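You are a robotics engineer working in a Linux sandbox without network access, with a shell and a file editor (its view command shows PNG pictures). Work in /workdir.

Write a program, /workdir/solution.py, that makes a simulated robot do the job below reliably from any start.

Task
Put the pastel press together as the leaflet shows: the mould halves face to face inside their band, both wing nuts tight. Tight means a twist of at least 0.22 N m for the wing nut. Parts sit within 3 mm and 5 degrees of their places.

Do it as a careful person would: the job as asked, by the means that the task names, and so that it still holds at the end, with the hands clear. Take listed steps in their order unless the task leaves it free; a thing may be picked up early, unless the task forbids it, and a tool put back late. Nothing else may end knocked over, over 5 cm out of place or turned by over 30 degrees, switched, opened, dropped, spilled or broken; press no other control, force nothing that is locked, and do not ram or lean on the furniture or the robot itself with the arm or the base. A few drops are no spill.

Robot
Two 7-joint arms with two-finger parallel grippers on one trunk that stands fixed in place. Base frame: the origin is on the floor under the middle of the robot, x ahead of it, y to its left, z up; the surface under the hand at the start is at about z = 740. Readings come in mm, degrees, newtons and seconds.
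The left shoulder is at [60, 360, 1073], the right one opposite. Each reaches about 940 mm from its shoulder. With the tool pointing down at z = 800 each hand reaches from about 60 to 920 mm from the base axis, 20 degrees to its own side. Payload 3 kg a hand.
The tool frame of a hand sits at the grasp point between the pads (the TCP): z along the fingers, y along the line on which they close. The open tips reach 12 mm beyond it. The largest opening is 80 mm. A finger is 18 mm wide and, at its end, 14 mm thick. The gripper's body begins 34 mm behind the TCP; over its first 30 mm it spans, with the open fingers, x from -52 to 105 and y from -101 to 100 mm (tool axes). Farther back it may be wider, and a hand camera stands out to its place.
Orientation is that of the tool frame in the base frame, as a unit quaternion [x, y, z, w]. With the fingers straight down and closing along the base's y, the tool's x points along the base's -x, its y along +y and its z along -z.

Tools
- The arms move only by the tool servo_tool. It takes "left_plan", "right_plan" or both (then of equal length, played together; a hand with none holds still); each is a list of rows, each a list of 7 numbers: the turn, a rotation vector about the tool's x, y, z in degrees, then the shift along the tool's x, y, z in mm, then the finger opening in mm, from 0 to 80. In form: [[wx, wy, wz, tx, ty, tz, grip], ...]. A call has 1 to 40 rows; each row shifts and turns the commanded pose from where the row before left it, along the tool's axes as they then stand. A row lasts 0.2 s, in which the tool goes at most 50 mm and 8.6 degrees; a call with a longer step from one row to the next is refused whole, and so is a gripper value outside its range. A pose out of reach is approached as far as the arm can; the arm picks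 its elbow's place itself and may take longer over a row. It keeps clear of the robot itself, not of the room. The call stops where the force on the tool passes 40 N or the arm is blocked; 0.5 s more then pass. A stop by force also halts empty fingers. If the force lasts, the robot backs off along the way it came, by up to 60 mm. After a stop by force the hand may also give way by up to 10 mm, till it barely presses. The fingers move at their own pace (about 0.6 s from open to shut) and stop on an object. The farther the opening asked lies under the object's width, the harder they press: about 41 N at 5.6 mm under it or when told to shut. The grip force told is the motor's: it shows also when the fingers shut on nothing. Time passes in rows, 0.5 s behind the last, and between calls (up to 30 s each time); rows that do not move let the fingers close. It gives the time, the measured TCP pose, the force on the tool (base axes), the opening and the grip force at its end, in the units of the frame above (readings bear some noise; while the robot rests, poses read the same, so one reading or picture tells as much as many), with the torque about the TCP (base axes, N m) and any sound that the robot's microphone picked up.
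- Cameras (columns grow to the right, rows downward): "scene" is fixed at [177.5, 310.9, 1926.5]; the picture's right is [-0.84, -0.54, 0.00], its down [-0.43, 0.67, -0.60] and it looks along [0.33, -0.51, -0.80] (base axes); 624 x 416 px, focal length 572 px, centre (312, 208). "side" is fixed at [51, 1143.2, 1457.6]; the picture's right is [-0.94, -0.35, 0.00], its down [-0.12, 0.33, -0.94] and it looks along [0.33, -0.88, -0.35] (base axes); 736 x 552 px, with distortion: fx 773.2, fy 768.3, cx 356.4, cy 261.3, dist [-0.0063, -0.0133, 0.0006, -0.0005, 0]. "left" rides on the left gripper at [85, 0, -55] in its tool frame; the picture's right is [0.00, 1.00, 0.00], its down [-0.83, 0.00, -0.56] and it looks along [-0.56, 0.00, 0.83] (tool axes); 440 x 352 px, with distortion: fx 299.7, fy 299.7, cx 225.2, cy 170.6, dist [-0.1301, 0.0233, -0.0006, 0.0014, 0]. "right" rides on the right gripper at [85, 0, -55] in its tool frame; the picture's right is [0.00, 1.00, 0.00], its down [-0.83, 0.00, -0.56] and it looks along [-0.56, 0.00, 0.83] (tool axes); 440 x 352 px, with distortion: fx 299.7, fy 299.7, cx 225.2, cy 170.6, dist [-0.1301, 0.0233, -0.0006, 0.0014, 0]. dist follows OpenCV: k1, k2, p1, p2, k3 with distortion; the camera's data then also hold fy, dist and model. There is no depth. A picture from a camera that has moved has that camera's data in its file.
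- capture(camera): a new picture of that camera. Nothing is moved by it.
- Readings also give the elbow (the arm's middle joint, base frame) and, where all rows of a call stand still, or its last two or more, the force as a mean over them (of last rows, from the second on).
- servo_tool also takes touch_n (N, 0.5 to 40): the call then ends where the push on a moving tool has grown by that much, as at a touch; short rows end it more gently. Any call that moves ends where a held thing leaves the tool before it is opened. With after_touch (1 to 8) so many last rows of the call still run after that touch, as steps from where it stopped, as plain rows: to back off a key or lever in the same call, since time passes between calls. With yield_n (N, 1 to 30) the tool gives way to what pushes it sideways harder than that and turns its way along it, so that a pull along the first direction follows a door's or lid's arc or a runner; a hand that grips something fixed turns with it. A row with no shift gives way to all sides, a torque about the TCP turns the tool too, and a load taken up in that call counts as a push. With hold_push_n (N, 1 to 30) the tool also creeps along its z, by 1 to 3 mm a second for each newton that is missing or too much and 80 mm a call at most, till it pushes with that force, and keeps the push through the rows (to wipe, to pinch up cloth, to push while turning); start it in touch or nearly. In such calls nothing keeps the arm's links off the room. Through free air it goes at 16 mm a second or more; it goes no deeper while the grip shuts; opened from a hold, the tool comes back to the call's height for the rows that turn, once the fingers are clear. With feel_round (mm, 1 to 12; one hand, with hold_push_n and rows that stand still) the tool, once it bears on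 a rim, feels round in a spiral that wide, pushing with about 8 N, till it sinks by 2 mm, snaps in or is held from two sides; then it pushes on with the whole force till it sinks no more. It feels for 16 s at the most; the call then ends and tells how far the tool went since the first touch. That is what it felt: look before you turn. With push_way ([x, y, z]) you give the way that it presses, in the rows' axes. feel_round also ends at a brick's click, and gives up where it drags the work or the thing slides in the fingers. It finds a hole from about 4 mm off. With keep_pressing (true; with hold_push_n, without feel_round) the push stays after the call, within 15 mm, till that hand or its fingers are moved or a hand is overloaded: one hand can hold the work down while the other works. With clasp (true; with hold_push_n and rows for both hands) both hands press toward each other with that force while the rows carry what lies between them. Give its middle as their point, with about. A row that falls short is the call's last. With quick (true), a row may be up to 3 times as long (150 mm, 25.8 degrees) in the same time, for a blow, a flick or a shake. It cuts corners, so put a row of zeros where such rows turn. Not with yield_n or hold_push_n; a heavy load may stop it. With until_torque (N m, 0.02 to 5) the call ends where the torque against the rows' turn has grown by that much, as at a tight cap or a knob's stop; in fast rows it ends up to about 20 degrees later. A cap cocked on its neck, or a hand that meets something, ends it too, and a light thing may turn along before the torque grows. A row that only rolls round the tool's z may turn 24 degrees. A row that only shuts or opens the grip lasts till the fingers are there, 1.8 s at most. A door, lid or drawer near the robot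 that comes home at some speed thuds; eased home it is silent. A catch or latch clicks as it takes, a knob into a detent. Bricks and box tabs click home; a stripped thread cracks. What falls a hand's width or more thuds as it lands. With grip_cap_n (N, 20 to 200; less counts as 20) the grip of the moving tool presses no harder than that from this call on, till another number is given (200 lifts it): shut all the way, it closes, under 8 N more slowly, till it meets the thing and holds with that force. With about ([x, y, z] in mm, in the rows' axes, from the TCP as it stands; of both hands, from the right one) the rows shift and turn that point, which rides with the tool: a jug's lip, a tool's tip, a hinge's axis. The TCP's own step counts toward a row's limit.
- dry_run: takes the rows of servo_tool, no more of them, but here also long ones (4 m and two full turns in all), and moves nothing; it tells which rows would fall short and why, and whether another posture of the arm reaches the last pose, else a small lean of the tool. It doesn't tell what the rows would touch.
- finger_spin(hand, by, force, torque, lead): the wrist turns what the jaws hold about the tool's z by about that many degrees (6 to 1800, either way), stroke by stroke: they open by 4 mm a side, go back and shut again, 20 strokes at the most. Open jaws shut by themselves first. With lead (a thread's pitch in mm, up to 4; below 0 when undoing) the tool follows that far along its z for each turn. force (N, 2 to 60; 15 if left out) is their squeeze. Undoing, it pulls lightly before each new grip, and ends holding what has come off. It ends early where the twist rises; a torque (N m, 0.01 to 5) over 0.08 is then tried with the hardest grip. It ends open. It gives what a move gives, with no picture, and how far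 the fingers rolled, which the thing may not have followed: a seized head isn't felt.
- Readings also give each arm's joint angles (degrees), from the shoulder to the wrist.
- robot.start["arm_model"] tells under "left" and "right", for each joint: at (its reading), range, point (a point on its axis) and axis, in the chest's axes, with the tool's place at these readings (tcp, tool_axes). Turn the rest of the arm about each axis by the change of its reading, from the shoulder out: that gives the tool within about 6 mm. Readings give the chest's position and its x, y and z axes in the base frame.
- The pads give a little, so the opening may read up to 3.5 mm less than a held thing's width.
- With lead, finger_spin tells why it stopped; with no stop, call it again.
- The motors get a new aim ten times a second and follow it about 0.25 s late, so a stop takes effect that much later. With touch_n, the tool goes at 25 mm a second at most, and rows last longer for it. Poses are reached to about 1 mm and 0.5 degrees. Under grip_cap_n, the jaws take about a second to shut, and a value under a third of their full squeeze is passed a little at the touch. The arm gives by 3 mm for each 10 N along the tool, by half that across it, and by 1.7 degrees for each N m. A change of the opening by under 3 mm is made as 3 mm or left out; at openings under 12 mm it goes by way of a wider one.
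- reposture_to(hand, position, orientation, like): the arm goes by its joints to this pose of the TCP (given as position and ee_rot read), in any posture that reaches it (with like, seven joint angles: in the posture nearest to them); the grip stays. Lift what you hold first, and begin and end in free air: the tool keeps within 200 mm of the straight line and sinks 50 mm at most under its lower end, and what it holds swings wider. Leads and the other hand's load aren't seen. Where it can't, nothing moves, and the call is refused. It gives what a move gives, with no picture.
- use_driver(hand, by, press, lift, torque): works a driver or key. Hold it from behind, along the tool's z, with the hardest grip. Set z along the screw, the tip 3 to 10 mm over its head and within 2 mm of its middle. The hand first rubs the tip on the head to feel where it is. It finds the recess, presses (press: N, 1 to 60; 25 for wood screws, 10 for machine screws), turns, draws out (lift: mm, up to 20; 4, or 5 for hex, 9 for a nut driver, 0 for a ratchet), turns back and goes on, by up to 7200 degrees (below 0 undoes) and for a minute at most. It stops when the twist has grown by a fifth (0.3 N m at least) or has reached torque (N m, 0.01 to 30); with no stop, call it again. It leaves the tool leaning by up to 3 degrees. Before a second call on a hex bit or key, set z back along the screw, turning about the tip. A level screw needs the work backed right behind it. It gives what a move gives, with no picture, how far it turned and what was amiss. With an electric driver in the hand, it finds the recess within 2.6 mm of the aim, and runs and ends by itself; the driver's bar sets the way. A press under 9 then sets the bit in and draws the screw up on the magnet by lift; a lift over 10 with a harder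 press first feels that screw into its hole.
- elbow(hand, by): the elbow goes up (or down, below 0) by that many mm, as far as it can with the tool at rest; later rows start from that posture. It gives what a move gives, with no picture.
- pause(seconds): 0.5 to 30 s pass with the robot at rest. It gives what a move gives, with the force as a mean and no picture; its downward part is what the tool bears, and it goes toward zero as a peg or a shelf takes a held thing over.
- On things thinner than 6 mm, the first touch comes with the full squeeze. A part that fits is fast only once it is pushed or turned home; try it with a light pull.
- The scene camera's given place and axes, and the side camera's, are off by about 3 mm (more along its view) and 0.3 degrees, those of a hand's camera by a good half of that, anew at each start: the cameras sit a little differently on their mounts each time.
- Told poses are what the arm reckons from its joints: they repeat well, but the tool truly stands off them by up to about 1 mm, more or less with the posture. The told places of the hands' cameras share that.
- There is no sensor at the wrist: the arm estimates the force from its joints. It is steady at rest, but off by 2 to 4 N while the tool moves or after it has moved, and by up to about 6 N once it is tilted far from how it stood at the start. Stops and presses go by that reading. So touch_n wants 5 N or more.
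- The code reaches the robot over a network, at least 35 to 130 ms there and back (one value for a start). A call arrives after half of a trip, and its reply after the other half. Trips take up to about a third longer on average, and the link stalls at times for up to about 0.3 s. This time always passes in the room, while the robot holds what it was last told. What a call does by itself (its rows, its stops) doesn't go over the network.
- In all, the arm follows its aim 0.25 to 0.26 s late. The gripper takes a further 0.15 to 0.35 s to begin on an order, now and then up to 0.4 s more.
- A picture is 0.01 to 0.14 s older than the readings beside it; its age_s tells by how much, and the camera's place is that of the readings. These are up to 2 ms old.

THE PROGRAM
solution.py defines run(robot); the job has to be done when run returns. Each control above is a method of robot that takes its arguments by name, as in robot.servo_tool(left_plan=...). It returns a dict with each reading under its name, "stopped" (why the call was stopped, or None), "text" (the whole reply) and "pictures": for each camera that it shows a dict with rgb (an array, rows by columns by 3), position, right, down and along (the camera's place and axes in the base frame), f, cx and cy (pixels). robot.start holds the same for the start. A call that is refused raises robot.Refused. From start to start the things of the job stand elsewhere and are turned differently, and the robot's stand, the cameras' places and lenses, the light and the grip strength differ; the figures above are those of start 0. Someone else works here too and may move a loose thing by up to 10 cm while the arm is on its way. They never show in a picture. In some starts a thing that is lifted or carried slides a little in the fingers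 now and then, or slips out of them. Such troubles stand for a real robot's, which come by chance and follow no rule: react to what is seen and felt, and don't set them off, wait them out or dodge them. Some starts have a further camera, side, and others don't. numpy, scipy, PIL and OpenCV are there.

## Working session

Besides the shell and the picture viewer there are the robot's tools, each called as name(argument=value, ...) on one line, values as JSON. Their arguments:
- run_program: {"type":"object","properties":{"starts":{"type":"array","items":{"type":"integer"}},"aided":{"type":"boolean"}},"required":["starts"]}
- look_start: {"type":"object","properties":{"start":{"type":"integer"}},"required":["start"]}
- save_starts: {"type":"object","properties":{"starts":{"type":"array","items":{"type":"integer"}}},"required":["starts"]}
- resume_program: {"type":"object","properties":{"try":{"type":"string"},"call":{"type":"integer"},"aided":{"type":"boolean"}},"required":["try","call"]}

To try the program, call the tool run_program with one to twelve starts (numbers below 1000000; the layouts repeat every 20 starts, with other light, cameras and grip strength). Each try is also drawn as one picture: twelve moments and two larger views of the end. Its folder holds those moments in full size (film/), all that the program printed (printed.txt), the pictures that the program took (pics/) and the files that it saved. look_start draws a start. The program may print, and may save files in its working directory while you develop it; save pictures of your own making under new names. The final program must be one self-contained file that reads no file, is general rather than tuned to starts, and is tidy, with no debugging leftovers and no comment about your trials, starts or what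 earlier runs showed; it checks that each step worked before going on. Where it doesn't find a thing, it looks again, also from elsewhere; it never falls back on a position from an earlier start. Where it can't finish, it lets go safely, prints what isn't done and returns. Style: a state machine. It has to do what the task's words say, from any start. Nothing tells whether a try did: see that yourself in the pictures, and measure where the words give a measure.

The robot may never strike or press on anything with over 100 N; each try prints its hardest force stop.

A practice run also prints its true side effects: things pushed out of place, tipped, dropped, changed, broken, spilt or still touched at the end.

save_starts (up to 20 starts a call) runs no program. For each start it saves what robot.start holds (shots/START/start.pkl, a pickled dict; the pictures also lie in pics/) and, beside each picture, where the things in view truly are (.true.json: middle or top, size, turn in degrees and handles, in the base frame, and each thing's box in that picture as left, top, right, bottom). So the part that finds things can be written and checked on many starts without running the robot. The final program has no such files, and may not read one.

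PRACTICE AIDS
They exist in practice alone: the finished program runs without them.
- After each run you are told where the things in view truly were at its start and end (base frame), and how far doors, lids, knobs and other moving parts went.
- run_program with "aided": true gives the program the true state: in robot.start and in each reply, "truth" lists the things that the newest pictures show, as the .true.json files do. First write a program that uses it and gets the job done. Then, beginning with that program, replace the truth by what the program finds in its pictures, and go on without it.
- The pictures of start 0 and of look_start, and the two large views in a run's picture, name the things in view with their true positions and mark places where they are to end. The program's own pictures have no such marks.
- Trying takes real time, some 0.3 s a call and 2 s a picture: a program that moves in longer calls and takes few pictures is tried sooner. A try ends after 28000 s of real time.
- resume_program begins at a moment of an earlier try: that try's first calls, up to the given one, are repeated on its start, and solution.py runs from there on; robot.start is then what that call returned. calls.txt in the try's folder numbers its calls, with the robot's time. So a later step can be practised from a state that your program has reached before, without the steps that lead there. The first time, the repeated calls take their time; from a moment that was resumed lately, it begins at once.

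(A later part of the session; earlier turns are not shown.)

```bash
cd /workdir; cat src/d_view.py src/e_bench.py src/f_arm.py
```

```text
# ---------------------------------------------------------------------------------- seeing

MOUNT = pose([85, 0, -55], turn(Y, -34.24) @ turn(Z, 90))
FAINT_EDGE = 0.018
TWELVE = arc(0, 0, 1, 0, 165, 11)


def told_frame(picture):
    axes = np.array([picture[k] for k in ("right", "down", "along")], float).T
    return pose(picture["position"], Rotation.from_matrix(axes).as_matrix())


class View:
    """A hand camera's picture; frame is the camera's pose (right, down, along)."""

    def __init__(self, picture, tool, mount, fingers):
        self.tool, self.frame, self.blockers = tool, tool @ mount, [(fingers, tool)]
        self.focal = np.array([picture["f"], picture.get("fy", picture["f"])])
        self.centre = np.array([picture["cx"], picture["cy"]])
        self.dist = np.array(picture.get("dist", np.zeros(5)), float)
        self.rgb = cv2.GaussianBlur(picture["rgb"].astype(np.float32), (0, 0), 0.6)
        self.size = np.array(self.rgb.shape[1::-1])
        grey = self.rgb.mean(2)
        smooth = cv2.GaussianBlur(self.rgb, (0, 0), 0.8)
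        mixed = np.dstack([grey, 1.6 * (smooth[..., 0] - smooth[..., 2]),
                           1.6 * (smooth[..., 0] - smooth[..., 1])])
        level = cv2.GaussianBlur(grey, (0, 0), 6)[..., None] + 25
        self.gx, self.gy = (cv2.Scharr(mixed, -1, *d) / (32 * level) for d in ((1, 0), (0, 1)))

    @property
    def eye(self):
        return self.frame[:3, 3]

    def project(self, points):
        c = (points - self.eye) @ self.frame[:3, :3]
        depth = np.maximum(c[..., 2], 1.0)
        x, y = (c[..., 0] / depth).clip(-1.6, 1.6), (c[..., 1] / depth).clip(-1.6, 1.6)
        k1, k2, p1, p2 = self.dist[:4]
        r2 = x * x + y * y
        k = 1 + r2 * (k1 + k2 * r2)
        return np.stack([x * k + 2 * p1 * x * y + p2 * (r2 + 2 * x * x),
                         y * k + 2 * p2 * x * y + p1 * (r2 + 2 * y * y)], -1) * self.focal + self.centre

    def inside(self, pixels, border=3):
        return ((pixels >= border) & (pixels < self.size - 1 - border)).all(-1)

    def read(self, image, pixels):
        """The image's values at pixels given as rows x columns x 2."""
        return cv2.remap(image, pixels.astype(np.float32), None, cv2.INTER_LINEAR,
                         borderMode=cv2.BORDER_REPLICATE)

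    def edges(self, shape, T, others=()):
        """The shape's edge points that should show in this picture, and their directions."""
        points, tangents = shape.outline(apply(inv(T), self.eye))
        world = apply(T, points)
        seen = self.inside(self.project(world))
        for other, place in [*others, *self.blockers]:
            if seen.any():
                back = inv(place)
                seen[seen] = ~other.hides(apply(back, world[seen]), apply(back, self.eye))
        return points[seen], tangents[seen]

    def normals(self, world, tangents):
        """Where edge points fall in the picture, and the directions across their edges."""
        pixels = self.project(world)
        along = unit(self.project(world + 0.3 * tangents) - pixels)
        return pixels, along[..., ::-1] * [1, -1]

    def strength(self, pixels, normal, offsets):
        """How sharp an edge runs the expected way, at offsets across each expected edge."""
        spots = pixels[:, None] + offsets[None, :, None] * normal[:, None]
        nx, ny = normal[:, 0, None, None], normal[:, 1, None, None]
        side = normal[:, None, ::-1] * [1, -1]
        gx, gy = (sum(self.read(g, spots + s * side) for s in (-1, 0, 1)) / 3 for g in (self.gx, self.gy))
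        across = np.sum((gx * nx + gy * ny) ** 2, 2)
        return np.sqrt(across) * (across / (np.sum(gx * gx + gy * gy, 2) + 1e-9)) ** 2

    @cached_property
    def tensor(self):
        return [cv2.GaussianBlur(np.sum(a * b, 2), (0, 0), 1.0)
                for a, b in ((self.gx, self.gx), (self.gx, self.gy), (self.gy, self.gy))]

    def edge_map(self, c, s):
        """How surely an edge runs near each pixel, across the direction (c, s)."""
        xx, xy, yy = self.tensor
        across = (c * c * xx + 2 * c * s * xy + s * s * yy).astype(np.float32)
        sharp = across * (across / (xx + yy + 1e-9)) ** 6
        return cv2.GaussianBlur(sharp / (sharp + FAINT_EDGE ** 2), (0, 0), 0.8)

    @cached_property
    def evidence(self):
        """Edge maps for twelve directions in the picture."""
        return np.array([self.edge_map(c, s) for c, s in TWELVE])

    @cached_property
    def level_evidence(self):
        """Edge maps for level edges of twelve headings, and a last map that is 0 on the fingers."""
        x, y = np.meshgrid(*((np.arange(n) - c) / f for n, c, f in zip(self.size, self.centre, self.focal)))
        free = np.ones(x.shape, np.float32)
        for shape, T in self.blockers:
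            for side in (1, -1):
                finger = apply(T, shape.cloud[shape.cloud[:, 1] * side > 0])
                cv2.fillConvexPoly(free, cv2.convexHull(self.project(finger).astype(np.int32)), 0)
        free = cv2.erode(free, np.ones((7, 7)))
        maps = []
        for dx, dy, dz in TWELVE @ self.frame[:2, :3]:
            normal = unit(np.dstack([dy - y * dz, x * dz - dx]))
            maps.append(cv2.dilate(self.edge_map(normal[..., 0], normal[..., 1]), np.ones((3, 3))) * free)
        return maps + [free]

    def score(self, pixels, normal):
        """The mean evidence for sets of edge points (sets x points x 2) with common directions."""
        way = np.rint(np.arctan2(normal[:, 1], normal[:, 0]) * 12 / np.pi).astype(int) % 12
        u, v = np.moveaxis(np.rint(pixels).astype(int).clip(0, self.size - 1), -1, 0)
        return self.evidence[way, v, u].mean(-1)


def match_edges(view, pixels, normal, reach):
    """For each expected edge point: the offset in pixels to the edge seen, and its weight."""
    offsets = np.arange(-np.ceil(2 * reach + 1), np.ceil(2 * reach + 1) + 0.1, 0.5)
    s = view.strength(pixels, normal, offsets)
    left, mid, right = s[:, :-2], s[:, 1:-1], s[:, 2:]
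    peak = (mid > left) & (mid >= right)
    where = offsets[1:-1] + 0.25 * (right - left) / np.maximum(2 * mid - left - right, 1e-9) * peak
    sure = mid ** 2 / (mid ** 2 + FAINT_EDGE ** 2)
    merit = peak * sure * mid ** 0.3 * np.exp(-0.5 * (where / reach) ** 2)
    rows, best = np.arange(len(s)), merit.argmax(1)
    offset = where[rows, best]
    return offset, (peak * sure)[rows, best] / (1 + (offset / reach) ** 2) ** 2


def fit(shape, T, views, others=(), stiff=(0,) * 6, axes=np.eye(3), reaches=(4, 3, 2, 1.5, 1, 1)):
    """Move a pose till the shape's edges lie on those in the pictures.

    stiff holds it to where it began: weights for shifts along and turns about the given axes.
    """
    start, both = T, np.kron(np.eye(2), axes)
    spring = both @ np.diag(stiff) @ both.T
    for k, reach in enumerate(reaches):
        if k % 2 == 0:
            seen = [view.edges(shape, T, others) for view in views]
        pivot = apply(T, shape.middle)
        H = np.diag([0.05] * 3 + [0.05 * (shape.radius / 57) ** 2] * 3)
        g = np.zeros(6)
        for view, (points, tangents) in zip(views, seen):
            if len(points) < 6:
                continue
            world = apply(T, points)
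            pixels, normal = view.normals(world, tangents @ T[:3, :3].T)
            offset, weight = match_edges(view, pixels, normal, reach)
            slide = np.stack([np.sum((view.project(world + 0.1 * a) - pixels) * normal, 1) * 10
                              for a in (X, Y, Z)], 1)
            J = np.hstack([slide, np.radians(np.cross(world - pivot, slide))])
            H += J.T @ (J * weight[:, None])
            g += J.T @ (weight * offset)
        miss = np.concatenate([apply(start, shape.middle) - pivot, rotvec(start[:3, :3] @ T[:3, :3].T)])
        step = np.linalg.solve(H + spring, g + spring @ miss)
        T = pose(pivot + step[:3], turn(step[3:], 1)) @ pose(-pivot) @ T
    return T


def likeness(shape, T, views, others=()):
    """The share of a shape's visible edges that the views bear out. It can't much exceed the share
    of the edges across its length, so that a few long straight lines don't pass for a part."""
    borne, count = np.zeros(2), np.full(2, 8.0)
    for view in views:
        points, tangents = view.edges(shape, T, others)
        if len(points) >= 6:
            pixels, normal = view.normals(apply(T, points), tangents @ T[:3, :3].T)
            lengthwise = (np.abs(tangents[:, 0]) > 0.9).astype(int)
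            borne += np.bincount(lengthwise, match_edges(view, pixels, normal, 1.5)[1], 2)
            count += np.bincount(lengthwise, minlength=2)
    return min(borne.sum() / count.sum(), 1.15 * borne[0] / count[0])


def lattice(reaches, step, axes=np.eye(3)):
    """Shifts on a grid that reaches so far along each of the axes."""
    lines = [step * np.arange(-round(r / step), round(r / step) + 1) for r in reaches]
    return np.array(list(itertools.product(*lines))) @ axes.T


def seek(shape, T, views, others, shifts, turns, **hold):
    """Try a pose with all shifts and turns, and fit the likeliest. Gives the likeness and the pose."""
    pivot, tried = apply(T, shape.middle), []
    for R in turns:
        guess, total = pose(pivot, R) @ pose(-pivot) @ T, np.zeros(len(shifts))
        for view in views:
            points, tangents = view.edges(shape, guess, others)
            if len(points) >= 6:
                few = slice(None, None, len(points) // 100 + 1)
                world = apply(guess, points[few])
                normal = view.normals(world, tangents[few] @ guess[:3, :3].T)[1]
                total += view.score(view.project(world + shifts[:, None]), normal)
        tried.append((total.max(), shifted(guess, shifts[total.argmax()])))
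    starts = [T] + [guess for _, guess in sorted(tried, key=first, reverse=True)[:3]]
    fits = [fit(shape, start, views, others, **hold) for start in starts]
    return max(((likeness(shape, F, views, others) + 0.03 * (F is fits[0]), F) for F in fits), key=first)


def true_mount(view):
    """A hand camera's pose on its tool, from where it sees its own open fingers; or None."""
    view = copy.copy(view)
    view.frame, view.blockers = MOUNT, []
    shifts = lattice((3.75, 3.75, 7.5), 0.75, MOUNT[:3, :3])
    normal = view.normals(FINGERS.points, FINGERS.tangents)[1]
    best = shifts[view.score(view.project(FINGERS.points + shifts[:, None]), normal).argmax()]
    T = fit(FINGERS, pose(best), [view], stiff=[0, 0, 0, 100, 100, 100], reaches=(2, 1.5, 1, 1, 1, 1))
    return inv(T) @ MOUNT if likeness(FINGERS, T, [view]) > 0.45 else None


# ---------------------------------------------------------------------------------- the bench

class Part:
    """A thing on the bench; seat is its pose on the bed once it has been built in."""

    def __init__(self, kind, T):
        self.kind, self.pose, self.seat = kind, T, None

    @property
    def middle(self):
        return apply(self.pose, self.kind.shape.middle)

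    @property
    def tilt(self):
        return min(angle((self.pose @ twin)[:3, 2], Z) for twin in self.kind.twins)

    @property
    def body(self):
        return self.kind.shape, self.pose


def clearance(bodies, obstacles):
    """The least distance between posed shapes of one list and those of another, up to 20 mm."""
    least = 20.0
    for body, T in bodies:
        middle, back = apply(T, body.middle), inv(T)
        for shape, place in obstacles:
            there = back @ place
            if shape.distance(apply(inv(place), middle)[None])[0] > body.radius + least and shape.cuts is None:
                continue
            if len(shape.cloud):
                if np.linalg.norm(apply(place, shape.middle) - middle) > body.radius + shape.radius + least:
                    continue
                least = min(least, body.distance(apply(there, shape.cloud)).min())
            least = min(least, shape.distance(apply(inv(there), body.cloud)).min())
    return least


class Bench:
    """What is known of the things on the table."""

    def __init__(self):
        self.bed, self.parts = None, []

    def loose(self, *kinds):
        """The parts of these kinds, or of any, that are not built in yet."""
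        return [part for part in self.parts if part.seat is None and part.kind in (kinds or KIT)]

    def built(self, *kinds):
        return [part for part in self.parts if part.seat is not None and part.kind in kinds]

    def sights(self, *skip):
        return [part.body for part in self.parts if part not in skip]

    def obstacles(self, *skip):
        fixed = [] if self.bed is None else [(s, self.bed.pose) for s in (GROUND, CLOTH, *FITTINGS)]
        return fixed + self.sights(*skip)

    def level(self, point):
        """The height of the board, or of the table beside it."""
        x, y, _ = apply(inv(self.bed.pose), point)
        on_board = GROUND.distance(np.array([[x, y, -1]]))[0] < 0
        return self.bed.pose[2, 3] - BOARD_THICKNESS * (not on_board)

    def flat(self, points):
        """Whether the points are all over the board, or all beside it."""
        beside = GROUND.distance(apply(inv(self.bed.pose), points) * [1, 1, 0] - Z) > 0
        return beside.all() or not beside.any()

    def place_bed(self, T):
        for part in self.parts:
            if part.seat is not None:
                part.pose = T @ inv(self.bed.pose) @ part.pose
        self.bed.pose = T

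    def resting(self, shape, R, point):
        """The pose of a shape that lies turned by R with its middle over a point."""
        place = np.asarray(point) - R @ shape.middle
        place[2] = self.level(point) - (shape.cloud @ R[2]).min()
        return pose(place, R)

# ---------------------------------------------------------------------------------- arms

def yaw_and_lean(R):
    leaned = swing(-Z, R[:, 2])
    return heading((leaned.T @ R @ DOWN)[:, 0]), rotvec(leaned)


def between(A, B, winding=0, step=35.0, turn_step=7.5):
    """Tool poses on the straight way from A to B; winding adds whole turns of yaw."""
    (yaw0, lean0), (yaw1, lean1) = yaw_and_lean(A[:3, :3]), yaw_and_lean(B[:3, :3])
    spin, way = wrap(yaw1 - yaw0) + 360 * winding, B[:3, 3] - A[:3, 3]
    swept = abs(spin) + np.linalg.norm(lean1 - lean0)
    n = int(max(1, np.ceil(np.linalg.norm(way) / step), np.ceil(swept / turn_step)))
    return [pose(A[:3, 3] + s * way, downward(yaw0 + s * spin, lean0 + s * (lean1 - lean0)))
            for s in np.arange(1, n + 1) / n]


class Kinematics:
    """One arm's joints, to tell beforehand which poses and paths it can follow."""

    def __init__(self, start, side):
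        model = start["arm_model"][side]
        chest = pose(start["chest position"], np.array(start["chest axes"]).T)
        self.zero, self.limits = np.array(model["at"]), np.array(model["range"])
        self.points = apply(chest, model["point"])
        self.axes = unit(np.array(model["axis"]) @ chest[:3, :3].T)
        axes = Rotation.from_matrix(np.array(model["tool_axes"]).T).as_matrix()
        self.tool = chest @ pose(model["tcp"], axes)
        self.shoulder = self.points[0]

    def forward(self, q):
        """The tool's pose, its Jacobian and the joints' places."""
        turns = Rotation.from_rotvec(self.axes * np.radians(q - self.zero)[:, None]).as_matrix()
        R, p, axes, points = np.eye(3), np.zeros(3), [], []
        for axis, point, Q in zip(self.axes, self.points, turns):
            axes.append(R @ axis)
            points.append(R @ point + p)
            R, p = R @ Q, p + R @ (point - Q @ point)
        T, axes, points = pose(p, R) @ self.tool, np.array(axes), np.array(points)
        return T, np.hstack([np.radians(np.cross(axes, T[:3, 3] - points)), 5 * axes]).T, points

    def solve(self, T, q, rounds=6):
        """Joint angles near q that reach the pose, or None."""
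        for _ in range(rounds):
            now, J, points = self.forward(q)
            miss = np.concatenate([T[:3, 3] - now[:3, 3], 5 * rotvec(T[:3, :3] @ now[:3, :3].T)])
            if np.linalg.norm(miss) < 1:
                stretch = np.linalg.norm(points[4] - self.shoulder)
                return q if stretch < 712 and q[3] > 30 else None
            step = J.T @ np.linalg.solve(J @ J.T + 0.02 * np.eye(6), miss)
            q = q + step * min(1, 25 / np.abs(step).max())
        return None

    def sound(self, q):
        """Whether a posture keeps off the joints' ends and isn't wrung."""
        if q is None:
            return False
        free = np.all((q > self.limits[:, 0] + 5) & (q < self.limits[:, 1] - 5))
        return bool(free and q[5] > -12 and abs(q[4]) < 110 and abs(q[2]) < 70)

    def posture(self, T):
        """The elbow-up posture that reaches the pose, or None."""
        wrist = T[:3, 3] - 207 * T[:3, 2] - self.shoulder
        if np.linalg.norm(wrist) > 805:
            return None
        q = np.array([heading(wrist) * np.sign(self.axes[0, 2]), 25, 0, 100, 0, 55, 0.0])
        now, J, _ = self.forward(q)
        spin = yaw_and_lean(T[:3, :3])[0] - yaw_and_lean(now[:3, :3])[0]
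        q[6] = spin * np.sign(J[5, 6])
        q = self.solve(T, q, 16)
        if q is not None:
            middle = self.limits[6].mean()
            q[6] = middle + wrap(q[6] - middle)
        return q if self.sound(q) else None

    def follow(self, path, q):
        """The posture at the path's end, or None where the arm can't follow it."""
        for T in path:
            q = self.solve(T, q)
            if q is None or np.any((q < self.limits[:, 0] + 2) | (q > self.limits[:, 1] - 2)):
                return None
        return q


PARKED = {"left": (420, 300, 1030), "right": (480, -480, 1030)}
HEADROOM = Shape([box(-1500, 1500, -1000, 1000, -60, 54)])
APPROACH = 45


class Setback(Exception):
    """A step didn't go as it should."""


def backed(T, by):
    return T @ pose([0, 0, -by])


def hand(T, opening):
    return [(HOUSING, T), (jaws(round(opening)), T)]


class Arm:
    """One arm with its camera. aim is the pose last commanded and tool the pose measured;
    held lists the parts in the fingers, each with its pose in the tool's axes."""

    def __init__(self, robot, side, bench):
        self.robot, self.side, self.bench = robot, side, bench
        self.kin = Kinematics(robot.start, side)
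        self.held, self.opening = {}, 80.0
        self.read(robot.start)
        self.aim = self.tool
        self.mount, self.parked = MOUNT, pose(PARKED[side], DOWN)
        self.offset = (self.tool - told_frame(robot.start["pictures"][side]) @ inv(MOUNT))[:3, 3]

    def read(self, reply):
        def value(name):
            return np.array(reply[f"{self.side}_{name}"], float)
        self.place(pose(value("position"), Rotation.from_quat(value("ee_rot")).as_matrix()))
        self.force, self.torque = value("ft_force"), value("ft_torque")
        self.gap, self.joints = float(value("finger_gap")), value("joint angles")
        self.stopped = reply.get("stopped")

    def place(self, tool):
        self.tool = tool
        for part, T in self.held.items():
            part.pose = tool @ T

    def servo(self, path, **options):
        """Follow the poses; False if the move was stopped."""
        for k in range(0, len(path), 40):
            rows = []
            for T in path[k:k + 40]:
                step, self.aim = inv(self.aim) @ T, T
                rows.append([*map(float, rotvec(step[:3, :3])), *map(float, step[:3, 3]), float(self.opening)])
            self.read(self.robot.servo_tool(**{self.side + "_plan": rows}, **options))
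            if self.stopped or apart(self.aim, self.tool)[0] > 4:
                self.aim = self.tool
                return False
        return True

    def move(self, T, step=15.0):
        """Go straight to a pose, reckoned from where the tool really is."""
        self.aim = self.tool
        self.servo(between(self.aim, T, step=step) + [T])

    def feel(self, way, distance, force=7, step=2.0):
        """Go along a direction till something holds the tool up twice running. Gives the way left."""
        end = self.tool[:3, 3] @ way + distance
        for _ in range(5):
            before = self.tool[:3, 3] @ way
            goal = shifted(self.aim, (end - before) * way)
            if self.servo(between(self.aim, goal, step=step), touch_n=force):
                break
            if not before + 1.5 < self.tool[:3, 3] @ way < end - 1:
                break
        return end - self.tool[:3, 3] @ way

    def slide_in(self, level):
        """Lower the tool to a level; where the held part catches, feel round for its hole."""
        for tries_left in (2, 1, 0):
            if self.feel(-Z, self.tool[2, 3] - level + 2) < 4:
                return True
            caught = self.tool[2, 3]
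            if tries_left:
                self.servo([self.aim] * 2, hold_push_n=10, feel_round=3, push_way=[*map(float, -self.aim[2, :3])])
                self.aim = self.tool
            if self.tool[2, 3] > caught - 1.5:
                break
        return False

    def set_opening(self, opening):
        self.opening = opening
        self.servo([self.aim])

    def back_off(self, distance=APPROACH):
        self.move(backed(self.aim, distance), 10)

    def bodies(self, T):
        opening = self.gap if self.held else max(self.gap, self.opening)
        return hand(T, opening) + [(part.kind.shape, T @ H) for part, H in self.held.items()]

    def route(self, goal):
        """The lowest clear way to a pose: up, across and down. None if there is none."""
        obstacles = self.bench.obstacles(*self.held)
        far = self.bench.bed is not None and np.linalg.norm((goal - self.tool)[:2, 3]) > 60
        headroom = [(HEADROOM, self.bench.bed.pose)] if far else []

        def clear(path, room, extra=()):
            return all(clearance(self.bodies(T), [*extra, *obstacles]) > room for T in path)
        low, high = sorted((self.aim[2, 3], goal[2, 3]))
        for height in [low, *np.arange(high, max(high, 1030) + 25, 25)]:
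            a, b = (shifted(T, Z * max(0, height - T[2, 3])) for T in (self.aim, goal))
            up, down = between(self.aim, a, step=15), between(b, goal, step=15)
            for winding in (0, 1, -1):
                across = between(a, b, winding, step=25)
                path = up + [a] + across + [b] + down + [goal]
                if self.kin.sound(self.kin.follow(path, self.joints)):
                    if clear(across, 9, headroom) and clear(up[1:] + down, 1):
                        return path
                    break
        return None

    def travel(self, goal):
        """Go to a pose by a clear way, if need be by way of the arm's parking place."""
        self.aim = pose(self.tool[:3, 3], self.aim[:3, :3])
        path = self.route(goal)
        if path is None and goal is not self.parked:
            self.travel(self.parked)
            path = self.route(goal)
        if path is None:
            raise Setback("there is no clear way")
        if not self.servo(path):
            raise Setback(f"the {self.side} arm was stopped on its way")

    def look(self):
        picture = self.robot.capture(camera=self.side)["pictures"][self.side]
        self.place(shifted(told_frame(picture) @ inv(MOUNT), self.offset))
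        return View(picture, self.tool, self.mount, jaws(round(self.gap)))

    def look_from(self, T):
        self.travel(T)
        return self.look()

    def calibrate(self, views):
        """Learn how the camera sits on the hand from views with open fingers, and correct them."""
        mounts = [mount for mount in map(true_mount, views) if mount is not None]
        if mounts:
            turns = [rotvec(mount[:3, :3] @ MOUNT[:3, :3].T) for mount in mounts]
            self.mount = pose(np.median(mounts, 0)[:3, 3], turn(np.median(turns, 0), 1) @ MOUNT[:3, :3])
        for view in views:
            view.frame = view.tool @ self.mount

    def aimed_at(self, point, distance, yaw, slant):
        """The tool pose whose camera looks at a point, slanted from the vertical toward its yaw."""
        way = turn(Z, yaw) @ turn(Y, -slant) @ -Z
        R = downward(yaw, turn(Z, yaw) @ Y * (28 - slant))
        return pose(point - distance * way - R @ self.mount[:3, 3], R)
```

```bash
cd /workdir; cat src/g_find.py src/h_plan.py; cat dev/log.py dev/lg.sh dev/st.py dev/show.py
```

```text
# ---------------------------------------------------------------------------------- finding

TABLE, SEEN = 740, 0.46
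STAYS_LEVEL, RESTS = (0, 0, 0, 3000, 3000, 0), (0, 0, 50, 3000, 3000, 0)


class Overhead:
    """What several views show of level edges, gathered on a stack of planes above a patch of table."""
    CELL, RISE, PLANES, RIM = 3.0, 5.5, 16, 34

    def __init__(self, views, lo, hi):
        self.corner = np.array([*lo, TABLE], float)
        self.count = np.ceil((np.asarray(hi) - lo) / self.CELL).astype(int)
        cells = np.moveaxis(np.mgrid[:self.count[0] + 2 * self.RIM, :self.count[1] + 2 * self.RIM, :1], 0, -1)
        grid = (cells[:, :, 0] - [self.RIM, self.RIM, 0]) * self.CELL + self.corner
        self.maps = np.zeros((self.PLANES, 13, *grid.shape[:2]), np.float32)
        for view, k in itertools.product(views, range(self.PLANES)):
            pixels = view.project(grid + k * self.RISE * Z).astype(np.float32)
            for total, image in zip(self.maps[k], view.level_evidence):
                total += cv2.remap(image, pixels, None, cv2.INTER_LINEAR)
        self.maps = self.maps[:, :12] / (self.maps[:, 12:] + 0.3)
        self.maps -= 0.8 * self.maps.mean(1, keepdims=True)

    def scores(self, points, tangents):
        """The mean evidence for a set of edge points, standing on each cell of the four lowest planes."""
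        cells = np.rint(points / [self.CELL, self.CELL, self.RISE]).astype(int) + [self.RIM, self.RIM, 0]
        ways = np.rint(np.arctan2(tangents[:, 1], tangents[:, 0]) * 12 / np.pi).astype(int) % 12
        total = np.zeros((4, *self.count), np.float32)
        for (i, j, k), way in zip(cells, ways):
            total += self.maps[k:k + 4, way, i:i + self.count[0], j:j + self.count[1]]
        return total / len(cells)

    def candidates(self, kind, stance, most):
        """The likeliest poses of a part in one stance, each with its score."""
        shape = kind.shape
        rest = pose(-stance @ shape.middle * [1, 1, 0] - Z * (shape.cloud @ stance[2]).min(), stance)
        points, tangents = shape.outline(apply(inv(rest), 350 * Z))
        points, tangents = apply(rest, points), tangents @ stance.T
        usable = np.flatnonzero((np.abs(tangents[:, 2]) < 0.5) & (points[:, 2] < (self.PLANES - 4) * self.RISE))
        usable = usable[np.linspace(0, len(usable) - 1, 48).astype(int)]
        lengthwise = np.abs(tangents[usable] @ stance[:, 0]) > 0.9
        groups = [usable[lengthwise], usable[~lengthwise]] if shape.radius > 45 else [usable]
        spins = [heading(T[:, 0]) % 360 for T in kind.twins[1:] if T[2, 2] > 0 and stance is UPRIGHT]
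        best, yaws = np.zeros((2, 4, *self.count), np.float32)
        for yaw in np.arange(0, min(spins, default=360), min(15, 260 / shape.radius)):
            R = turn(Z, yaw)
            score = np.prod([self.scores(points[g] @ R.T, tangents[g] @ R.T).clip(0) for g in groups], 0)
            yaws[score > best] = yaw
            best = np.maximum(best, score)
        top, found = best.max(0), []
        for _ in range(most):
            i, j = np.unravel_index(top.argmax(), top.shape)
            k = best[:, i, j].argmax()
            place = self.corner + [i * self.CELL, j * self.CELL, k * self.RISE]
            found.append((top[i, j], pose(place, turn(Z, yaws[k, i, j])) @ rest))
            cv2.circle(top, (int(j), int(i)), 5, 0, -1)
        return found


def best_views(shape, T, views, others, most=4):
    """The views that show most of a shape, and from nearest."""
    middle = apply(T, shape.middle)
    near = [v for v in views if v.inside(v.project(middle), -40)]
    worth = [len(v.edges(shape, T, others)[0]) / np.linalg.norm(v.eye - middle) for v in near]
    return [near[k] for k in np.argsort(worth)[::-1][:most] if worth[k] > 0.3 * max(worth)]


def wobbles(kind, T):
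    """The turns by which a part that leans on something may differ from a guess."""
    if kind is NUT:
        side = unit(np.cross(Z, T[:3, 2])) if T[2, 2] < 0.9 else T[:3, 0]
        return [turn(side, a) @ turn(T[:3, 2], b) for a in both_ways(0, 15, 30, 45) for b in both_ways(0, 17, 34)]
    return [turn(T[:3, 0], a) @ turn(T[:3, 1], b) for a in both_ways(0, 9, 18) for b in both_ways(0, 4, 8, 12)]


def squared(kind, T):
    """The pose put into the nearest of the kind's stances, about its middle."""
    ups = [(stance @ twin[:3, :3])[2] for stance in kind.stances for twin in kind.twins]
    if kind is PLUNGER:
        across = unit(T[2, :3] * [1, 1, 0])
        ups = [up[2] * Z + np.hypot(*up[:2]) * across for up in ups]
    up = max(ups, key=lambda up: up @ T[2, :3])
    pivot = apply(T, kind.shape.middle)
    return pose(pivot, swing(T[:3, :3] @ up, Z)) @ pose(-pivot) @ T


def confirmed(kind, guess, views, others):
    """The fitted pose near a guess, with its likeness. It is askew only where that clearly fits better."""
    views = best_views(kind.shape, guess, views, others)

    def square_fit(T):
        T = fit(kind.shape, squared(kind, T), views, others, STAYS_LEVEL)
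        return likeness(kind.shape, T, views, others), T
    square = square_fit(guess)
    if not 0.25 < square[0] < 0.72:
        return square
    like, T = seek(kind.shape, square[1], views, others, lattice((3, 3, 4.5), 1.5), wobbles(kind, square[1]))
    square = max(square, square_fit(T), key=first)
    return (like, T) if like > square[0] + 0.1 else square


def find_bed(overhead, views):
    """The bed, with its y pointing away from the robot."""
    guesses = overhead.candidates(BED, UPRIGHT, 4)
    like, T = max((confirmed(BED, guess, views, ()) for _, guess in guesses), key=first)
    if like < SEEN:
        return None
    T = pose(T[:3, 3], turn(Z, wrap(heading(T[:3, 0]) + 90, 180) - 90))
    return Part(BED, fit(BED.shape, T, best_views(BED.shape, T, views, ()), stiff=STAYS_LEVEL))


def find_leaflet(bench, views):
    """The leaflet, which stands behind the board."""
    guess = bench.bed.pose @ pose([180, 116, -BOARD_THICKNESS])
    shifts = lattice((90, 14, 0), 2, guess[:3, :3])
    turns = [turn(Z, a) for a in both_ways(0, 1, 2, 3)]
    return Part(LEAFLET, seek(LEAFLET.shape, guess, views, bench.sights(), shifts, turns, stiff=RESTS)[1])


def vacant(bench, kind, T, *skip):
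    """Whether a part could rest at a pose without being in something else."""
    cloud = apply(T, kind.shape.cloud)
    shared = any(part.kind.shape.encloses(apply(inv(part.pose), cloud + lift * Z)) > 0.3
                 for part in [bench.bed] + bench.loose() if part not in skip for lift in (0, 12))
    return not shared and -7 < clearance([(kind.shape, T)], bench.obstacles(*skip)) < 6


def sightings(bench, overhead, views, kind, tries, *skip):
    """Poses at which the views may show a part of a kind, each with its likeness; the best first."""
    guesses = sorted((c for stance in kind.stances for c in overhead.candidates(kind, stance, 4 * tries)), key=first)
    tried = itertools.islice((T for _, T in reversed(guesses) if vacant(bench, kind, T, *skip)), tries)
    found = [confirmed(kind, T, views, bench.sights(*skip)) for T in tried]
    return sorted((s for s in found if vacant(bench, kind, s[1], *skip)), key=first, reverse=True)


def recognise(bench, part, views, reach):
    """Where the views show a part, at or within reach of its last pose, and its likeness there."""
    like, T = confirmed(part.kind, part.pose, views, bench.sights(part))
    overhead = Overhead(views, part.middle[:2] - reach, part.middle[:2] + reach)
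    rivals = [(score - 0.04, other) for score, other in sightings(bench, overhead, views, part.kind, 3, part)]
    return max([(like, T)] + rivals, key=first)


# ---------------------------------------------------------------------------------- planning

RELEASE, SHOVE = 5, 50
SPOTS = [(x, y, 0) for x in range(-340, 341, 34) for y in (-285, -185, -160, -135, -110, -85, -40)]


class Take(NamedTuple):
    """A way to take a part: the arm, the grip, the part's pose in which the grip applies, the opening."""
    arm: Arm
    grip: Grip
    frame: np.ndarray
    opening: float
    cost: float

    @property
    def tool(self):
        return self.frame @ self.grip.tool


def grip_frames(part):
    """The poses in which to try a part's grips. A round part on its side is rolled till its x is level."""
    T = part.pose
    if part.kind.slack and part.tilt > 45:
        across = unit(np.cross(Z, T[:3, 2]))
        return [pose(T[:3, 3], np.stack([across, np.cross(T[:3, 2], across), T[:3, 2]], 1))]
    return [T @ twin for twin in part.kind.twins]


def tool_cost(T):
    """How awkward a tool pose is: leaning, and turned far from the robot."""
    yaw, lean = yaw_and_lean(T[:3, :3])
    return 0.3 * np.linalg.norm(lean) + abs(yaw) / 60


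def takes(arm, part, grips):
    """The ways in which an arm can take a part where it lies; the roomy and easy ones come first."""
    obstacles, graze = arm.bench.obstacles(), 4.5 if part.kind is NUT else 2
    options = [(g.cost + tool_cost(frame @ g.tool) * (part.tilt < 45), g, frame)
               for frame in grip_frames(part) for g in grips if (frame @ g.tool)[2, 2] < -0.6]
    cramped = []
    for cost, g, frame in sorted(options, key=first):
        T = frame @ g.tool
        if arm.kin.posture(T) is None or arm.kin.posture(shifted(T, APPROACH * Z)) is None:
            continue
        for extra in (14, 8):
            way_in = [b for by in (0, 15, APPROACH) for b in hand(shifted(backed(T, by), graze * Z), g.width + extra)]
            if clearance(way_in, obstacles) > 1.7:
                take = Take(arm, g, frame, g.width + extra, cost + 3 * (arm.side == "left"))
                if extra > 8 and clearance(hand(shifted(T, 8 * Z), take.opening), arm.bench.obstacles(part)) > 6:
                    yield take
                else:
                    cramped.append(take._replace(cost=take.cost + 15))
                break
    yield from cramped


def direct_take(arm, part, seat):
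    """A way to take a part with which it can be built in at once, or None."""
    def fits_press(g):
        T = arm.bench.bed.pose @ seat @ g.tool
        way_in = [b for by in (0, 15, 30) for b in hand(shifted(T, by * Z), g.width + RELEASE)]
        return (all(arm.kin.posture(shifted(T, by * Z)) is not None for by in (0, part.kind.entry + 20))
                and clearance(way_in, arm.bench.obstacles(part)) > 0.5)
    if part.tilt > 30:
        return None
    return next(takes(arm, part, [g for g in part.kind.grips if fits_press(g)]), None)


def free_spots(bench, part):
    """Places on flat ground with room for a part; the roomy ones near the robot's middle come first."""
    reach = part.kind.shape.radius + 8
    post = blocks((arc(0, 0, reach, pieces=8)[:-1], 2, 40), pitch=12.0)
    spots = []
    for spot in apply(bench.bed.pose, SPOTS):
        T = pose([*spot[:2], bench.level(spot)])
        others = [body for body in bench.obstacles(part) if body[0] is not GROUND]
        room = clearance([(post, T)], others)
        if room > 4 and bench.flat(apply(T, post.cloud)):
            spots.append((np.linalg.norm(spot[:2] - (590, -250)) - 15 * room, spot))
    return [spot for _, spot in sorted(spots, key=first)]


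def postures_to_leave(part, held, stand_up):
    """The tool's axes for setting down a held part, with yaw to be added: upright, or as it lay."""
    tool = part.pose[:3, :3] @ held[:3, :3].T
    if not stand_up:
        return [squared(part.kind, part.pose)[:3, :3] @ held[:3, :3].T]
    up = max(((part.pose @ twin)[:3, 2] for twin in part.kind.twins), key=itemgetter(2))
    upright = swing(up, Z) @ tool
    lean = rotvec(swing(upright[:, 2], -Z))
    slack = min(part.kind.slack, np.linalg.norm(lean))
    return [turn(unit(lean), share * slack) @ upright for share in ((0.8, 1) if slack else (0,))]


def landings(arm, part, held, opening, spots, stand_up):
    """The poses in which an arm can leave a held part; held is its pose in the tool's axes."""
    bench, shape = arm.bench, part.kind.shape
    obstacles, graze = bench.obstacles(part), 0 if stand_up and part.tilt > 45 else 4.5
    for axes in postures_to_leave(part, held, stand_up):
        trial = bench.resting(shape, axes @ held[:3, :3], apply(bench.bed.pose, Z)) @ inv(held)
        if axes[2, 2] > -0.5 or clearance(hand(shifted(trial, graze * Z), opening), [(GROUND, bench.bed.pose)]) < 1:
            continue
        turned = sorted((turn(Z, a) @ axes for a in range(0, 360, 30)), key=lambda R: tool_cost(pose(R=R)))
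        for spot, R in itertools.product(spots, turned):
            T = bench.resting(shape, R @ held[:3, :3], spot)
            tool = T @ inv(held)
            if (all(arm.kin.posture(shifted(tool, by * Z)) is not None for by in (0, 90))
                    and clearance(hand(shifted(tool, 8 * Z), opening + 10), obstacles) > 6):
                yield T
        return


def good_landing(arm, builder, part, seat, held, opening, spots, stand_up):
    """A landing from which the builder can go on with the part, or None."""
    bench = arm.bench
    known = list(bench.parts)
    for T in itertools.islice(landings(arm, part, held, opening, spots, stand_up), 40):
        landed = Part(part.kind, stood(bench, part.kind, T) if stand_up else T)
        bench.parts = [landed if p is part else p for p in known]
        usable = direct_take(builder, landed, seat) if stand_up else lift_take(builder, landed, spots)
        bench.parts = known
        if usable:
            return T
    return None


def stood(bench, kind, T):
    """The pose to which a part rocks when it is left nearly upright."""
    up = max(((T @ twin)[:3, 2] for twin in kind.twins), key=itemgetter(2))
    return bench.resting(kind.shape, swing(up, Z) @ T[:3, :3], apply(T, kind.shape.middle))


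def lift_take(arm, part, spots):
    """A way to take a lying part with which it can be stood up, or None."""
    for take in takes(arm, part, part.kind.spare_grips):
        if next(landings(arm, part, inv(take.tool) @ part.pose, take.opening, spots[:3], True), None) is not None:
            return take
    return None


def staging_take(arms, part, seat, stand_up):
    """A way to take a part with which it can be moved to a better place, or None."""
    spots, found = free_spots(arms[0].bench, part), []
    for arm in arms:
        for take in itertools.islice(takes(arm, part, part.kind.spare_grips + part.kind.grips), 24):
            held = inv(take.tool) @ part.pose
            if good_landing(arm, arms[0], part, seat, held, take.opening, spots, stand_up) is not None:
                found.append(take)
                break
    return min(found, key=lambda take: take.cost, default=None)


def shove_ways(bench, part):
    """The level directions in which a part can be pushed into the open, each with its merit."""
    shape, level = part.kind.shape, bench.level(part.middle)
    others = [body for body in bench.obstacles(part) if body[0] is not GROUND]
    post = blocks((arc(0, 0, shape.radius + 25, pieces=8)[:-1], 0, 20), pitch=12.0)
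    for bearing in range(0, 360, 15):
        way = turn(Z, bearing) @ X
        end = part.middle + SHOVE * way
        passing = clearance([(shape, shifted(part.pose, s * way)) for s in (15, 30, SHOVE)], others)
        if passing > 2 and bench.level(end) <= level:
            flat = np.mean([bench.level(p) == bench.level(end) for p in end + at(arc(0, 0, 35), 0)])
            yield clearance([(post, pose(end))], others) + 100 * flat - end[0] / 30, way


def shove(arms, part):
    """A straight push with shut fingers that takes a low part into the open: arm, start, end; or None."""
    bench, options = arms[0].bench, []
    obstacles, cloud = bench.obstacles(), apply(part.pose, part.kind.shape.cloud)
    if np.ptp(cloud[:, 2]) > 35:
        return None
    for (merit, way), aside, lean, spin in itertools.product(
            shove_ways(bench, part), both_ways(0, 10, 20), (0, 15, 28), range(0, 360, 90)):
        point = part.middle + aside * np.cross(Z, way)
        R = downward(heading(way) + spin, -lean * Y)
        tips = jaws(0).cloud @ R.T
        low = tips[tips[:, 2] < tips[:, 2].min() + 10]
        point[2] = max(bench.level(point + s * way) for s in range(-45, SHOVE, 5)) + 2 - tips[:, 2].min()
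        point -= low.mean(0) * [1, 1, 0]
        across = np.cross(Z, way)
        met = cloud[(np.abs((cloud - point - low.mean(0)) @ across) < np.ptp(low @ across) / 2)
                    & (cloud[:, 2] > point[2] + tips[:, 2].min() + 2)]
        if len(met) > 3:
            start = point + way * (((met - point) @ way).min() - (low @ way).max() - 6)
            options.append((abs(aside) + lean / 3 + spin % 180 / 18 - merit, pose(start, R), way))
    for (_, A, way), arm in itertools.product(sorted(options, key=first), arms):
        B = shifted(A, SHOVE * way)
        if (clearance(hand(A, 0) + hand(shifted(A, 25 * Z), 0), obstacles) > 1.5
                and all(arm.kin.posture(T) is not None for T in (A, B, shifted(A, APPROACH * Z)))
                and clearance([b for T in between(A, B, step=17) for b in hand(T, 0)], bench.obstacles(part)) > 1.5):
            return arm, A, B
    return None


def viewpoints(arm, part):
    """Two tool poses from which the camera sees a part well, from directions well apart."""
    obstacles, others, shape = arm.bench.obstacles(), arm.bench.sights(part), part.kind.shape
    options = []
    for yaw, slant in itertools.product(range(-120, 121, 30), (22, 36, 50)):
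        for extra in (0, 60, 120):
            T = arm.aimed_at(part.middle, 120 + shape.radius + extra, yaw, slant)
            if arm.kin.posture(T) is not None and clearance(hand(T, 80), obstacles) > 12:
                eye = apply(T, arm.mount[:3, 3])
                points = apply(part.pose, shape.outline(apply(inv(part.pose), eye))[0])
                hidden = np.any([other.hides(apply(inv(P), points), apply(inv(P), eye)) for other, P in others], 0)
                options.append((1 - hidden.mean() - abs(yaw) / 2000 - (extra + slant) / 400, unit(eye - part.middle), T))
                break
    pairs = [(a[0] + b[0] + min(angle(a[1], b[1]), 35) / 50, [a[2], b[2]]) for a, b in itertools.combinations(options, 2)]
    return max(pairs, key=first, default=(0, []))


# ---- development hooks
import pickle as _pk, time as _tm
np.set_printoptions(precision=2, suppress=True, linewidth=200)
_LOG = open('log.txt', 'w'); _N = [0, 0]
def log(*a):
    print(*a, file=_LOG, flush=True)
def fmt(T):
    y, l = yaw_and_lean(T[:3, :3]); return f'{T[:3,3].round(2)} yaw {y:.2f} lean {l[:2].round(2)}'
def pfmt(T):
    return f'{T[:3,3].round(2)} rv {rotvec(T[:3,:3]).round(2)}'
_servo = Arm.servo
def _logged_servo(self, path, **o):
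    ok = _servo(self, path, **o)
    E = self.tool[:3, 3] - path[-1][:3, 3]; r = rotvec(self.tool[:3, :3] @ path[-1][:3, :3].T)
    log(f'  [{_N[1]}] {self.side[0]} n{len(path)} {o or ""} -> {fmt(self.tool)} err {E} {r} F {self.force} Tq {self.torque} gap {self.gap} ', self.extra)
    return ok
Arm.servo = _logged_servo
_read = Arm.read
def _logged_read(self, reply):
    _read(self, reply)
    self.extra = [l[:260] for l in reply.get('text', '').split('\n') if not l.startswith(('left', 'right', 'chest', 'clock'))] or ''
    self.truth = reply.get('truth'); self.clock = reply.get('clock')
Arm.read = _logged_read
class Spy:
    def __init__(self, robot):
        self._r = robot; self.start = robot.start; self.Refused = robot.Refused; self.last = None
    def __getattr__(self, name):
        f = getattr(self._r, name)
        def call(**k):
            _N[1] += 1; self.last = f(**k); return self.last
        return call
_look = Arm.look
def _logged_look(self):
    read = self.tool; v = _look(self); v.tool = self.tool; r = self.robot.last; _N[0] += 1; v.n = _N[0]; v.truth = r.get('truth')
    _pk.dump(dict(pic=r['pictures'][self.side], tool=v.tool, frame=v.frame, mount=self.mount, gap=self.gap, truth=v.truth, read=read,
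                  parts=[(p.kind.name, p.pose, p in self.held) for p in self.bench.parts]), open(f'v{_N[0]:03d}.pkl', 'wb'))
    log(f'  [{_N[1]}] look v{_N[0]} tool-read {(v.tool - read)[:3,3]}')
    return v
Arm.look = _logged_look

def _note(self, tag, value, T):
    rel = '' if self.bench.bed is None else pfmt(inv(self.bench.bed.pose) @ T)
    H = [pfmt(inv(a.tool) @ T) for a in self.arms if a.held]
    log(f'NOTE {tag} {value*100:.0f} v{_N[0]} {rel} tilt {angle(T[:3,2],Z):.1f}', *H)
Job.note = _note
def _wrap(name):
    f = getattr(Job, name)
    def g(self):
        log(f'STATE {name} call {_N[1]}', self.part.kind.name if self.part else '')
        if name in ('next_part', 'locate', 'choose', 'tighten'):
            ps = self.bench.parts
            _pk.dump(dict(parts=[(p.kind.name, p.pose, p.seat) for p in ps], part=ps.index(self.part) if self.part in ps else None, steps=len(self.steps), state=name,
                          arms=[(a.mount, a.offset, a.opening) for a in self.arms], start={k: self.robot.start[k] for k in ('arm_model', 'chest position', 'chest axes')}), open(f'state_{_N[1]:04d}_{name}.pkl', 'wb'))
        try:
            return f(self)
        except Exception as e:
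            log('SETBACK', name, repr(e))
            raise
    g.__name__ = name; setattr(Job, name, g)
for _n in 'survey next_part locate search choose push pick set_down build_in check_seat join start_thread run_down tick_off tighten recover finish'.split(): _wrap(_n)
_print = print
def print(*a, **k):
    if 'file' in k: return _print(*a, **k)
    log('PRINT', *a)
    if not str(a[0]).endswith(' is in'): _print(*a)
def run(robot):
    robot = Spy(robot)
    if 'STATE' not in globals(): return Job(robot).run()
    import base64
    S = _pk.loads(base64.b64decode(STATE)); K = {k.name: k for k in KIT + [BED, LEAFLET]}
    st = dict(robot.pause(seconds=0.5)); st.update(S['start']); st['pictures'] = {s: robot.capture(camera=s)['pictures'][s] for s in ('left', 'right')}
    robot.start = st; job = Job(robot); B = job.bench
    for n, T, seat in S['parts']:
        p = Part(K[n], T); p.seat = seat; B.parts.append(p)
    B.bed = [p for p in B.parts if p.kind is BED][0]
    for a, (a.mount, a.offset, a.opening) in zip(job.arms, S['arms']) if False else []: pass
    for a, m in zip(job.arms, S['arms']): a.mount, a.offset, a.opening = m
    job.steps = job.steps[len(job.steps) - S['steps']:]; job.part = None if S['part'] is None else B.parts[S['part']]; job.surveys = 1
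    real = job.survey
    def first_state():
        job.survey = real; return getattr(job, S['state'])
    job.survey = first_state; job.run()
#!/bin/bash
# lg.sh RUNGLOB [from-call] [to-call] [all]
cat /workdir/runs/$1*/log.txt | grep -v "look v" | awk -v a=${2:-0} -v b=${3:-99999} '/^STATE/{c=$4} /^  \[/{c=substr($1,2)+0} c>=a && c<=b' | { [ -n "$4" ] && cat || grep -v "^  \["; } | sed 's/ err \[[^]]*\] \[[^]]*\]//; s/\[ */[/g; s/  */ /g; s/array//g; s/(right hand): the force on the tool changed by as much as was asked.*/touch/; s/\([0-9]\.[0-9]\)[0-9]/\1/g; s/ rv \[[^]]*\]//; s/^NOTE //; s/^STATE /> /' | cut -c1-200
import sys,pickle,base64,glob
f=sorted(glob.glob(f'/workdir/runs/{sys.argv[1]}*/state_{int(sys.argv[2]):04d}_*.pkl'))[-1]; print(f)
open('/workdir/tmp/state.py','w').write('\nSTATE = %r\n'%base64.b64encode(open(f,'rb').read()))
import sys; sys.path.insert(0,'/workdir/dev')
from dbg import *
use('a','b','c','d')
K={k.name:k for k in KIT+[BED,LEAFLET]}
def getview(f):
    d=load(f); v=View(d['pic'],d['tool'],inv(d['tool'])@d['frame'],jaws(round(d['gap']))); v.d=d; return v
if __name__=='__main__':
    run,scale,cols=sys.argv[1],float(sys.argv[2]),int(sys.argv[3]); ims=[]
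    for n in sys.argv[4:]:
        over=n.endswith('o'); v=getview(glob.glob(f'runs/{run}*/v{int(n.rstrip("o")):03d}.pkl')[0])
        items=[(K[k].shape,T) for k,T,h in v.d['parts']] if over else []
        im=draw(v,items,scale,items,gain=min(2.5,215/np.percentile(v.rgb,97))); cv2.putText(im,n,(4,16),0,.6,(0,255,255),2); ims.append(im)
    mont(ims,'tmp/m.png',cols)
```

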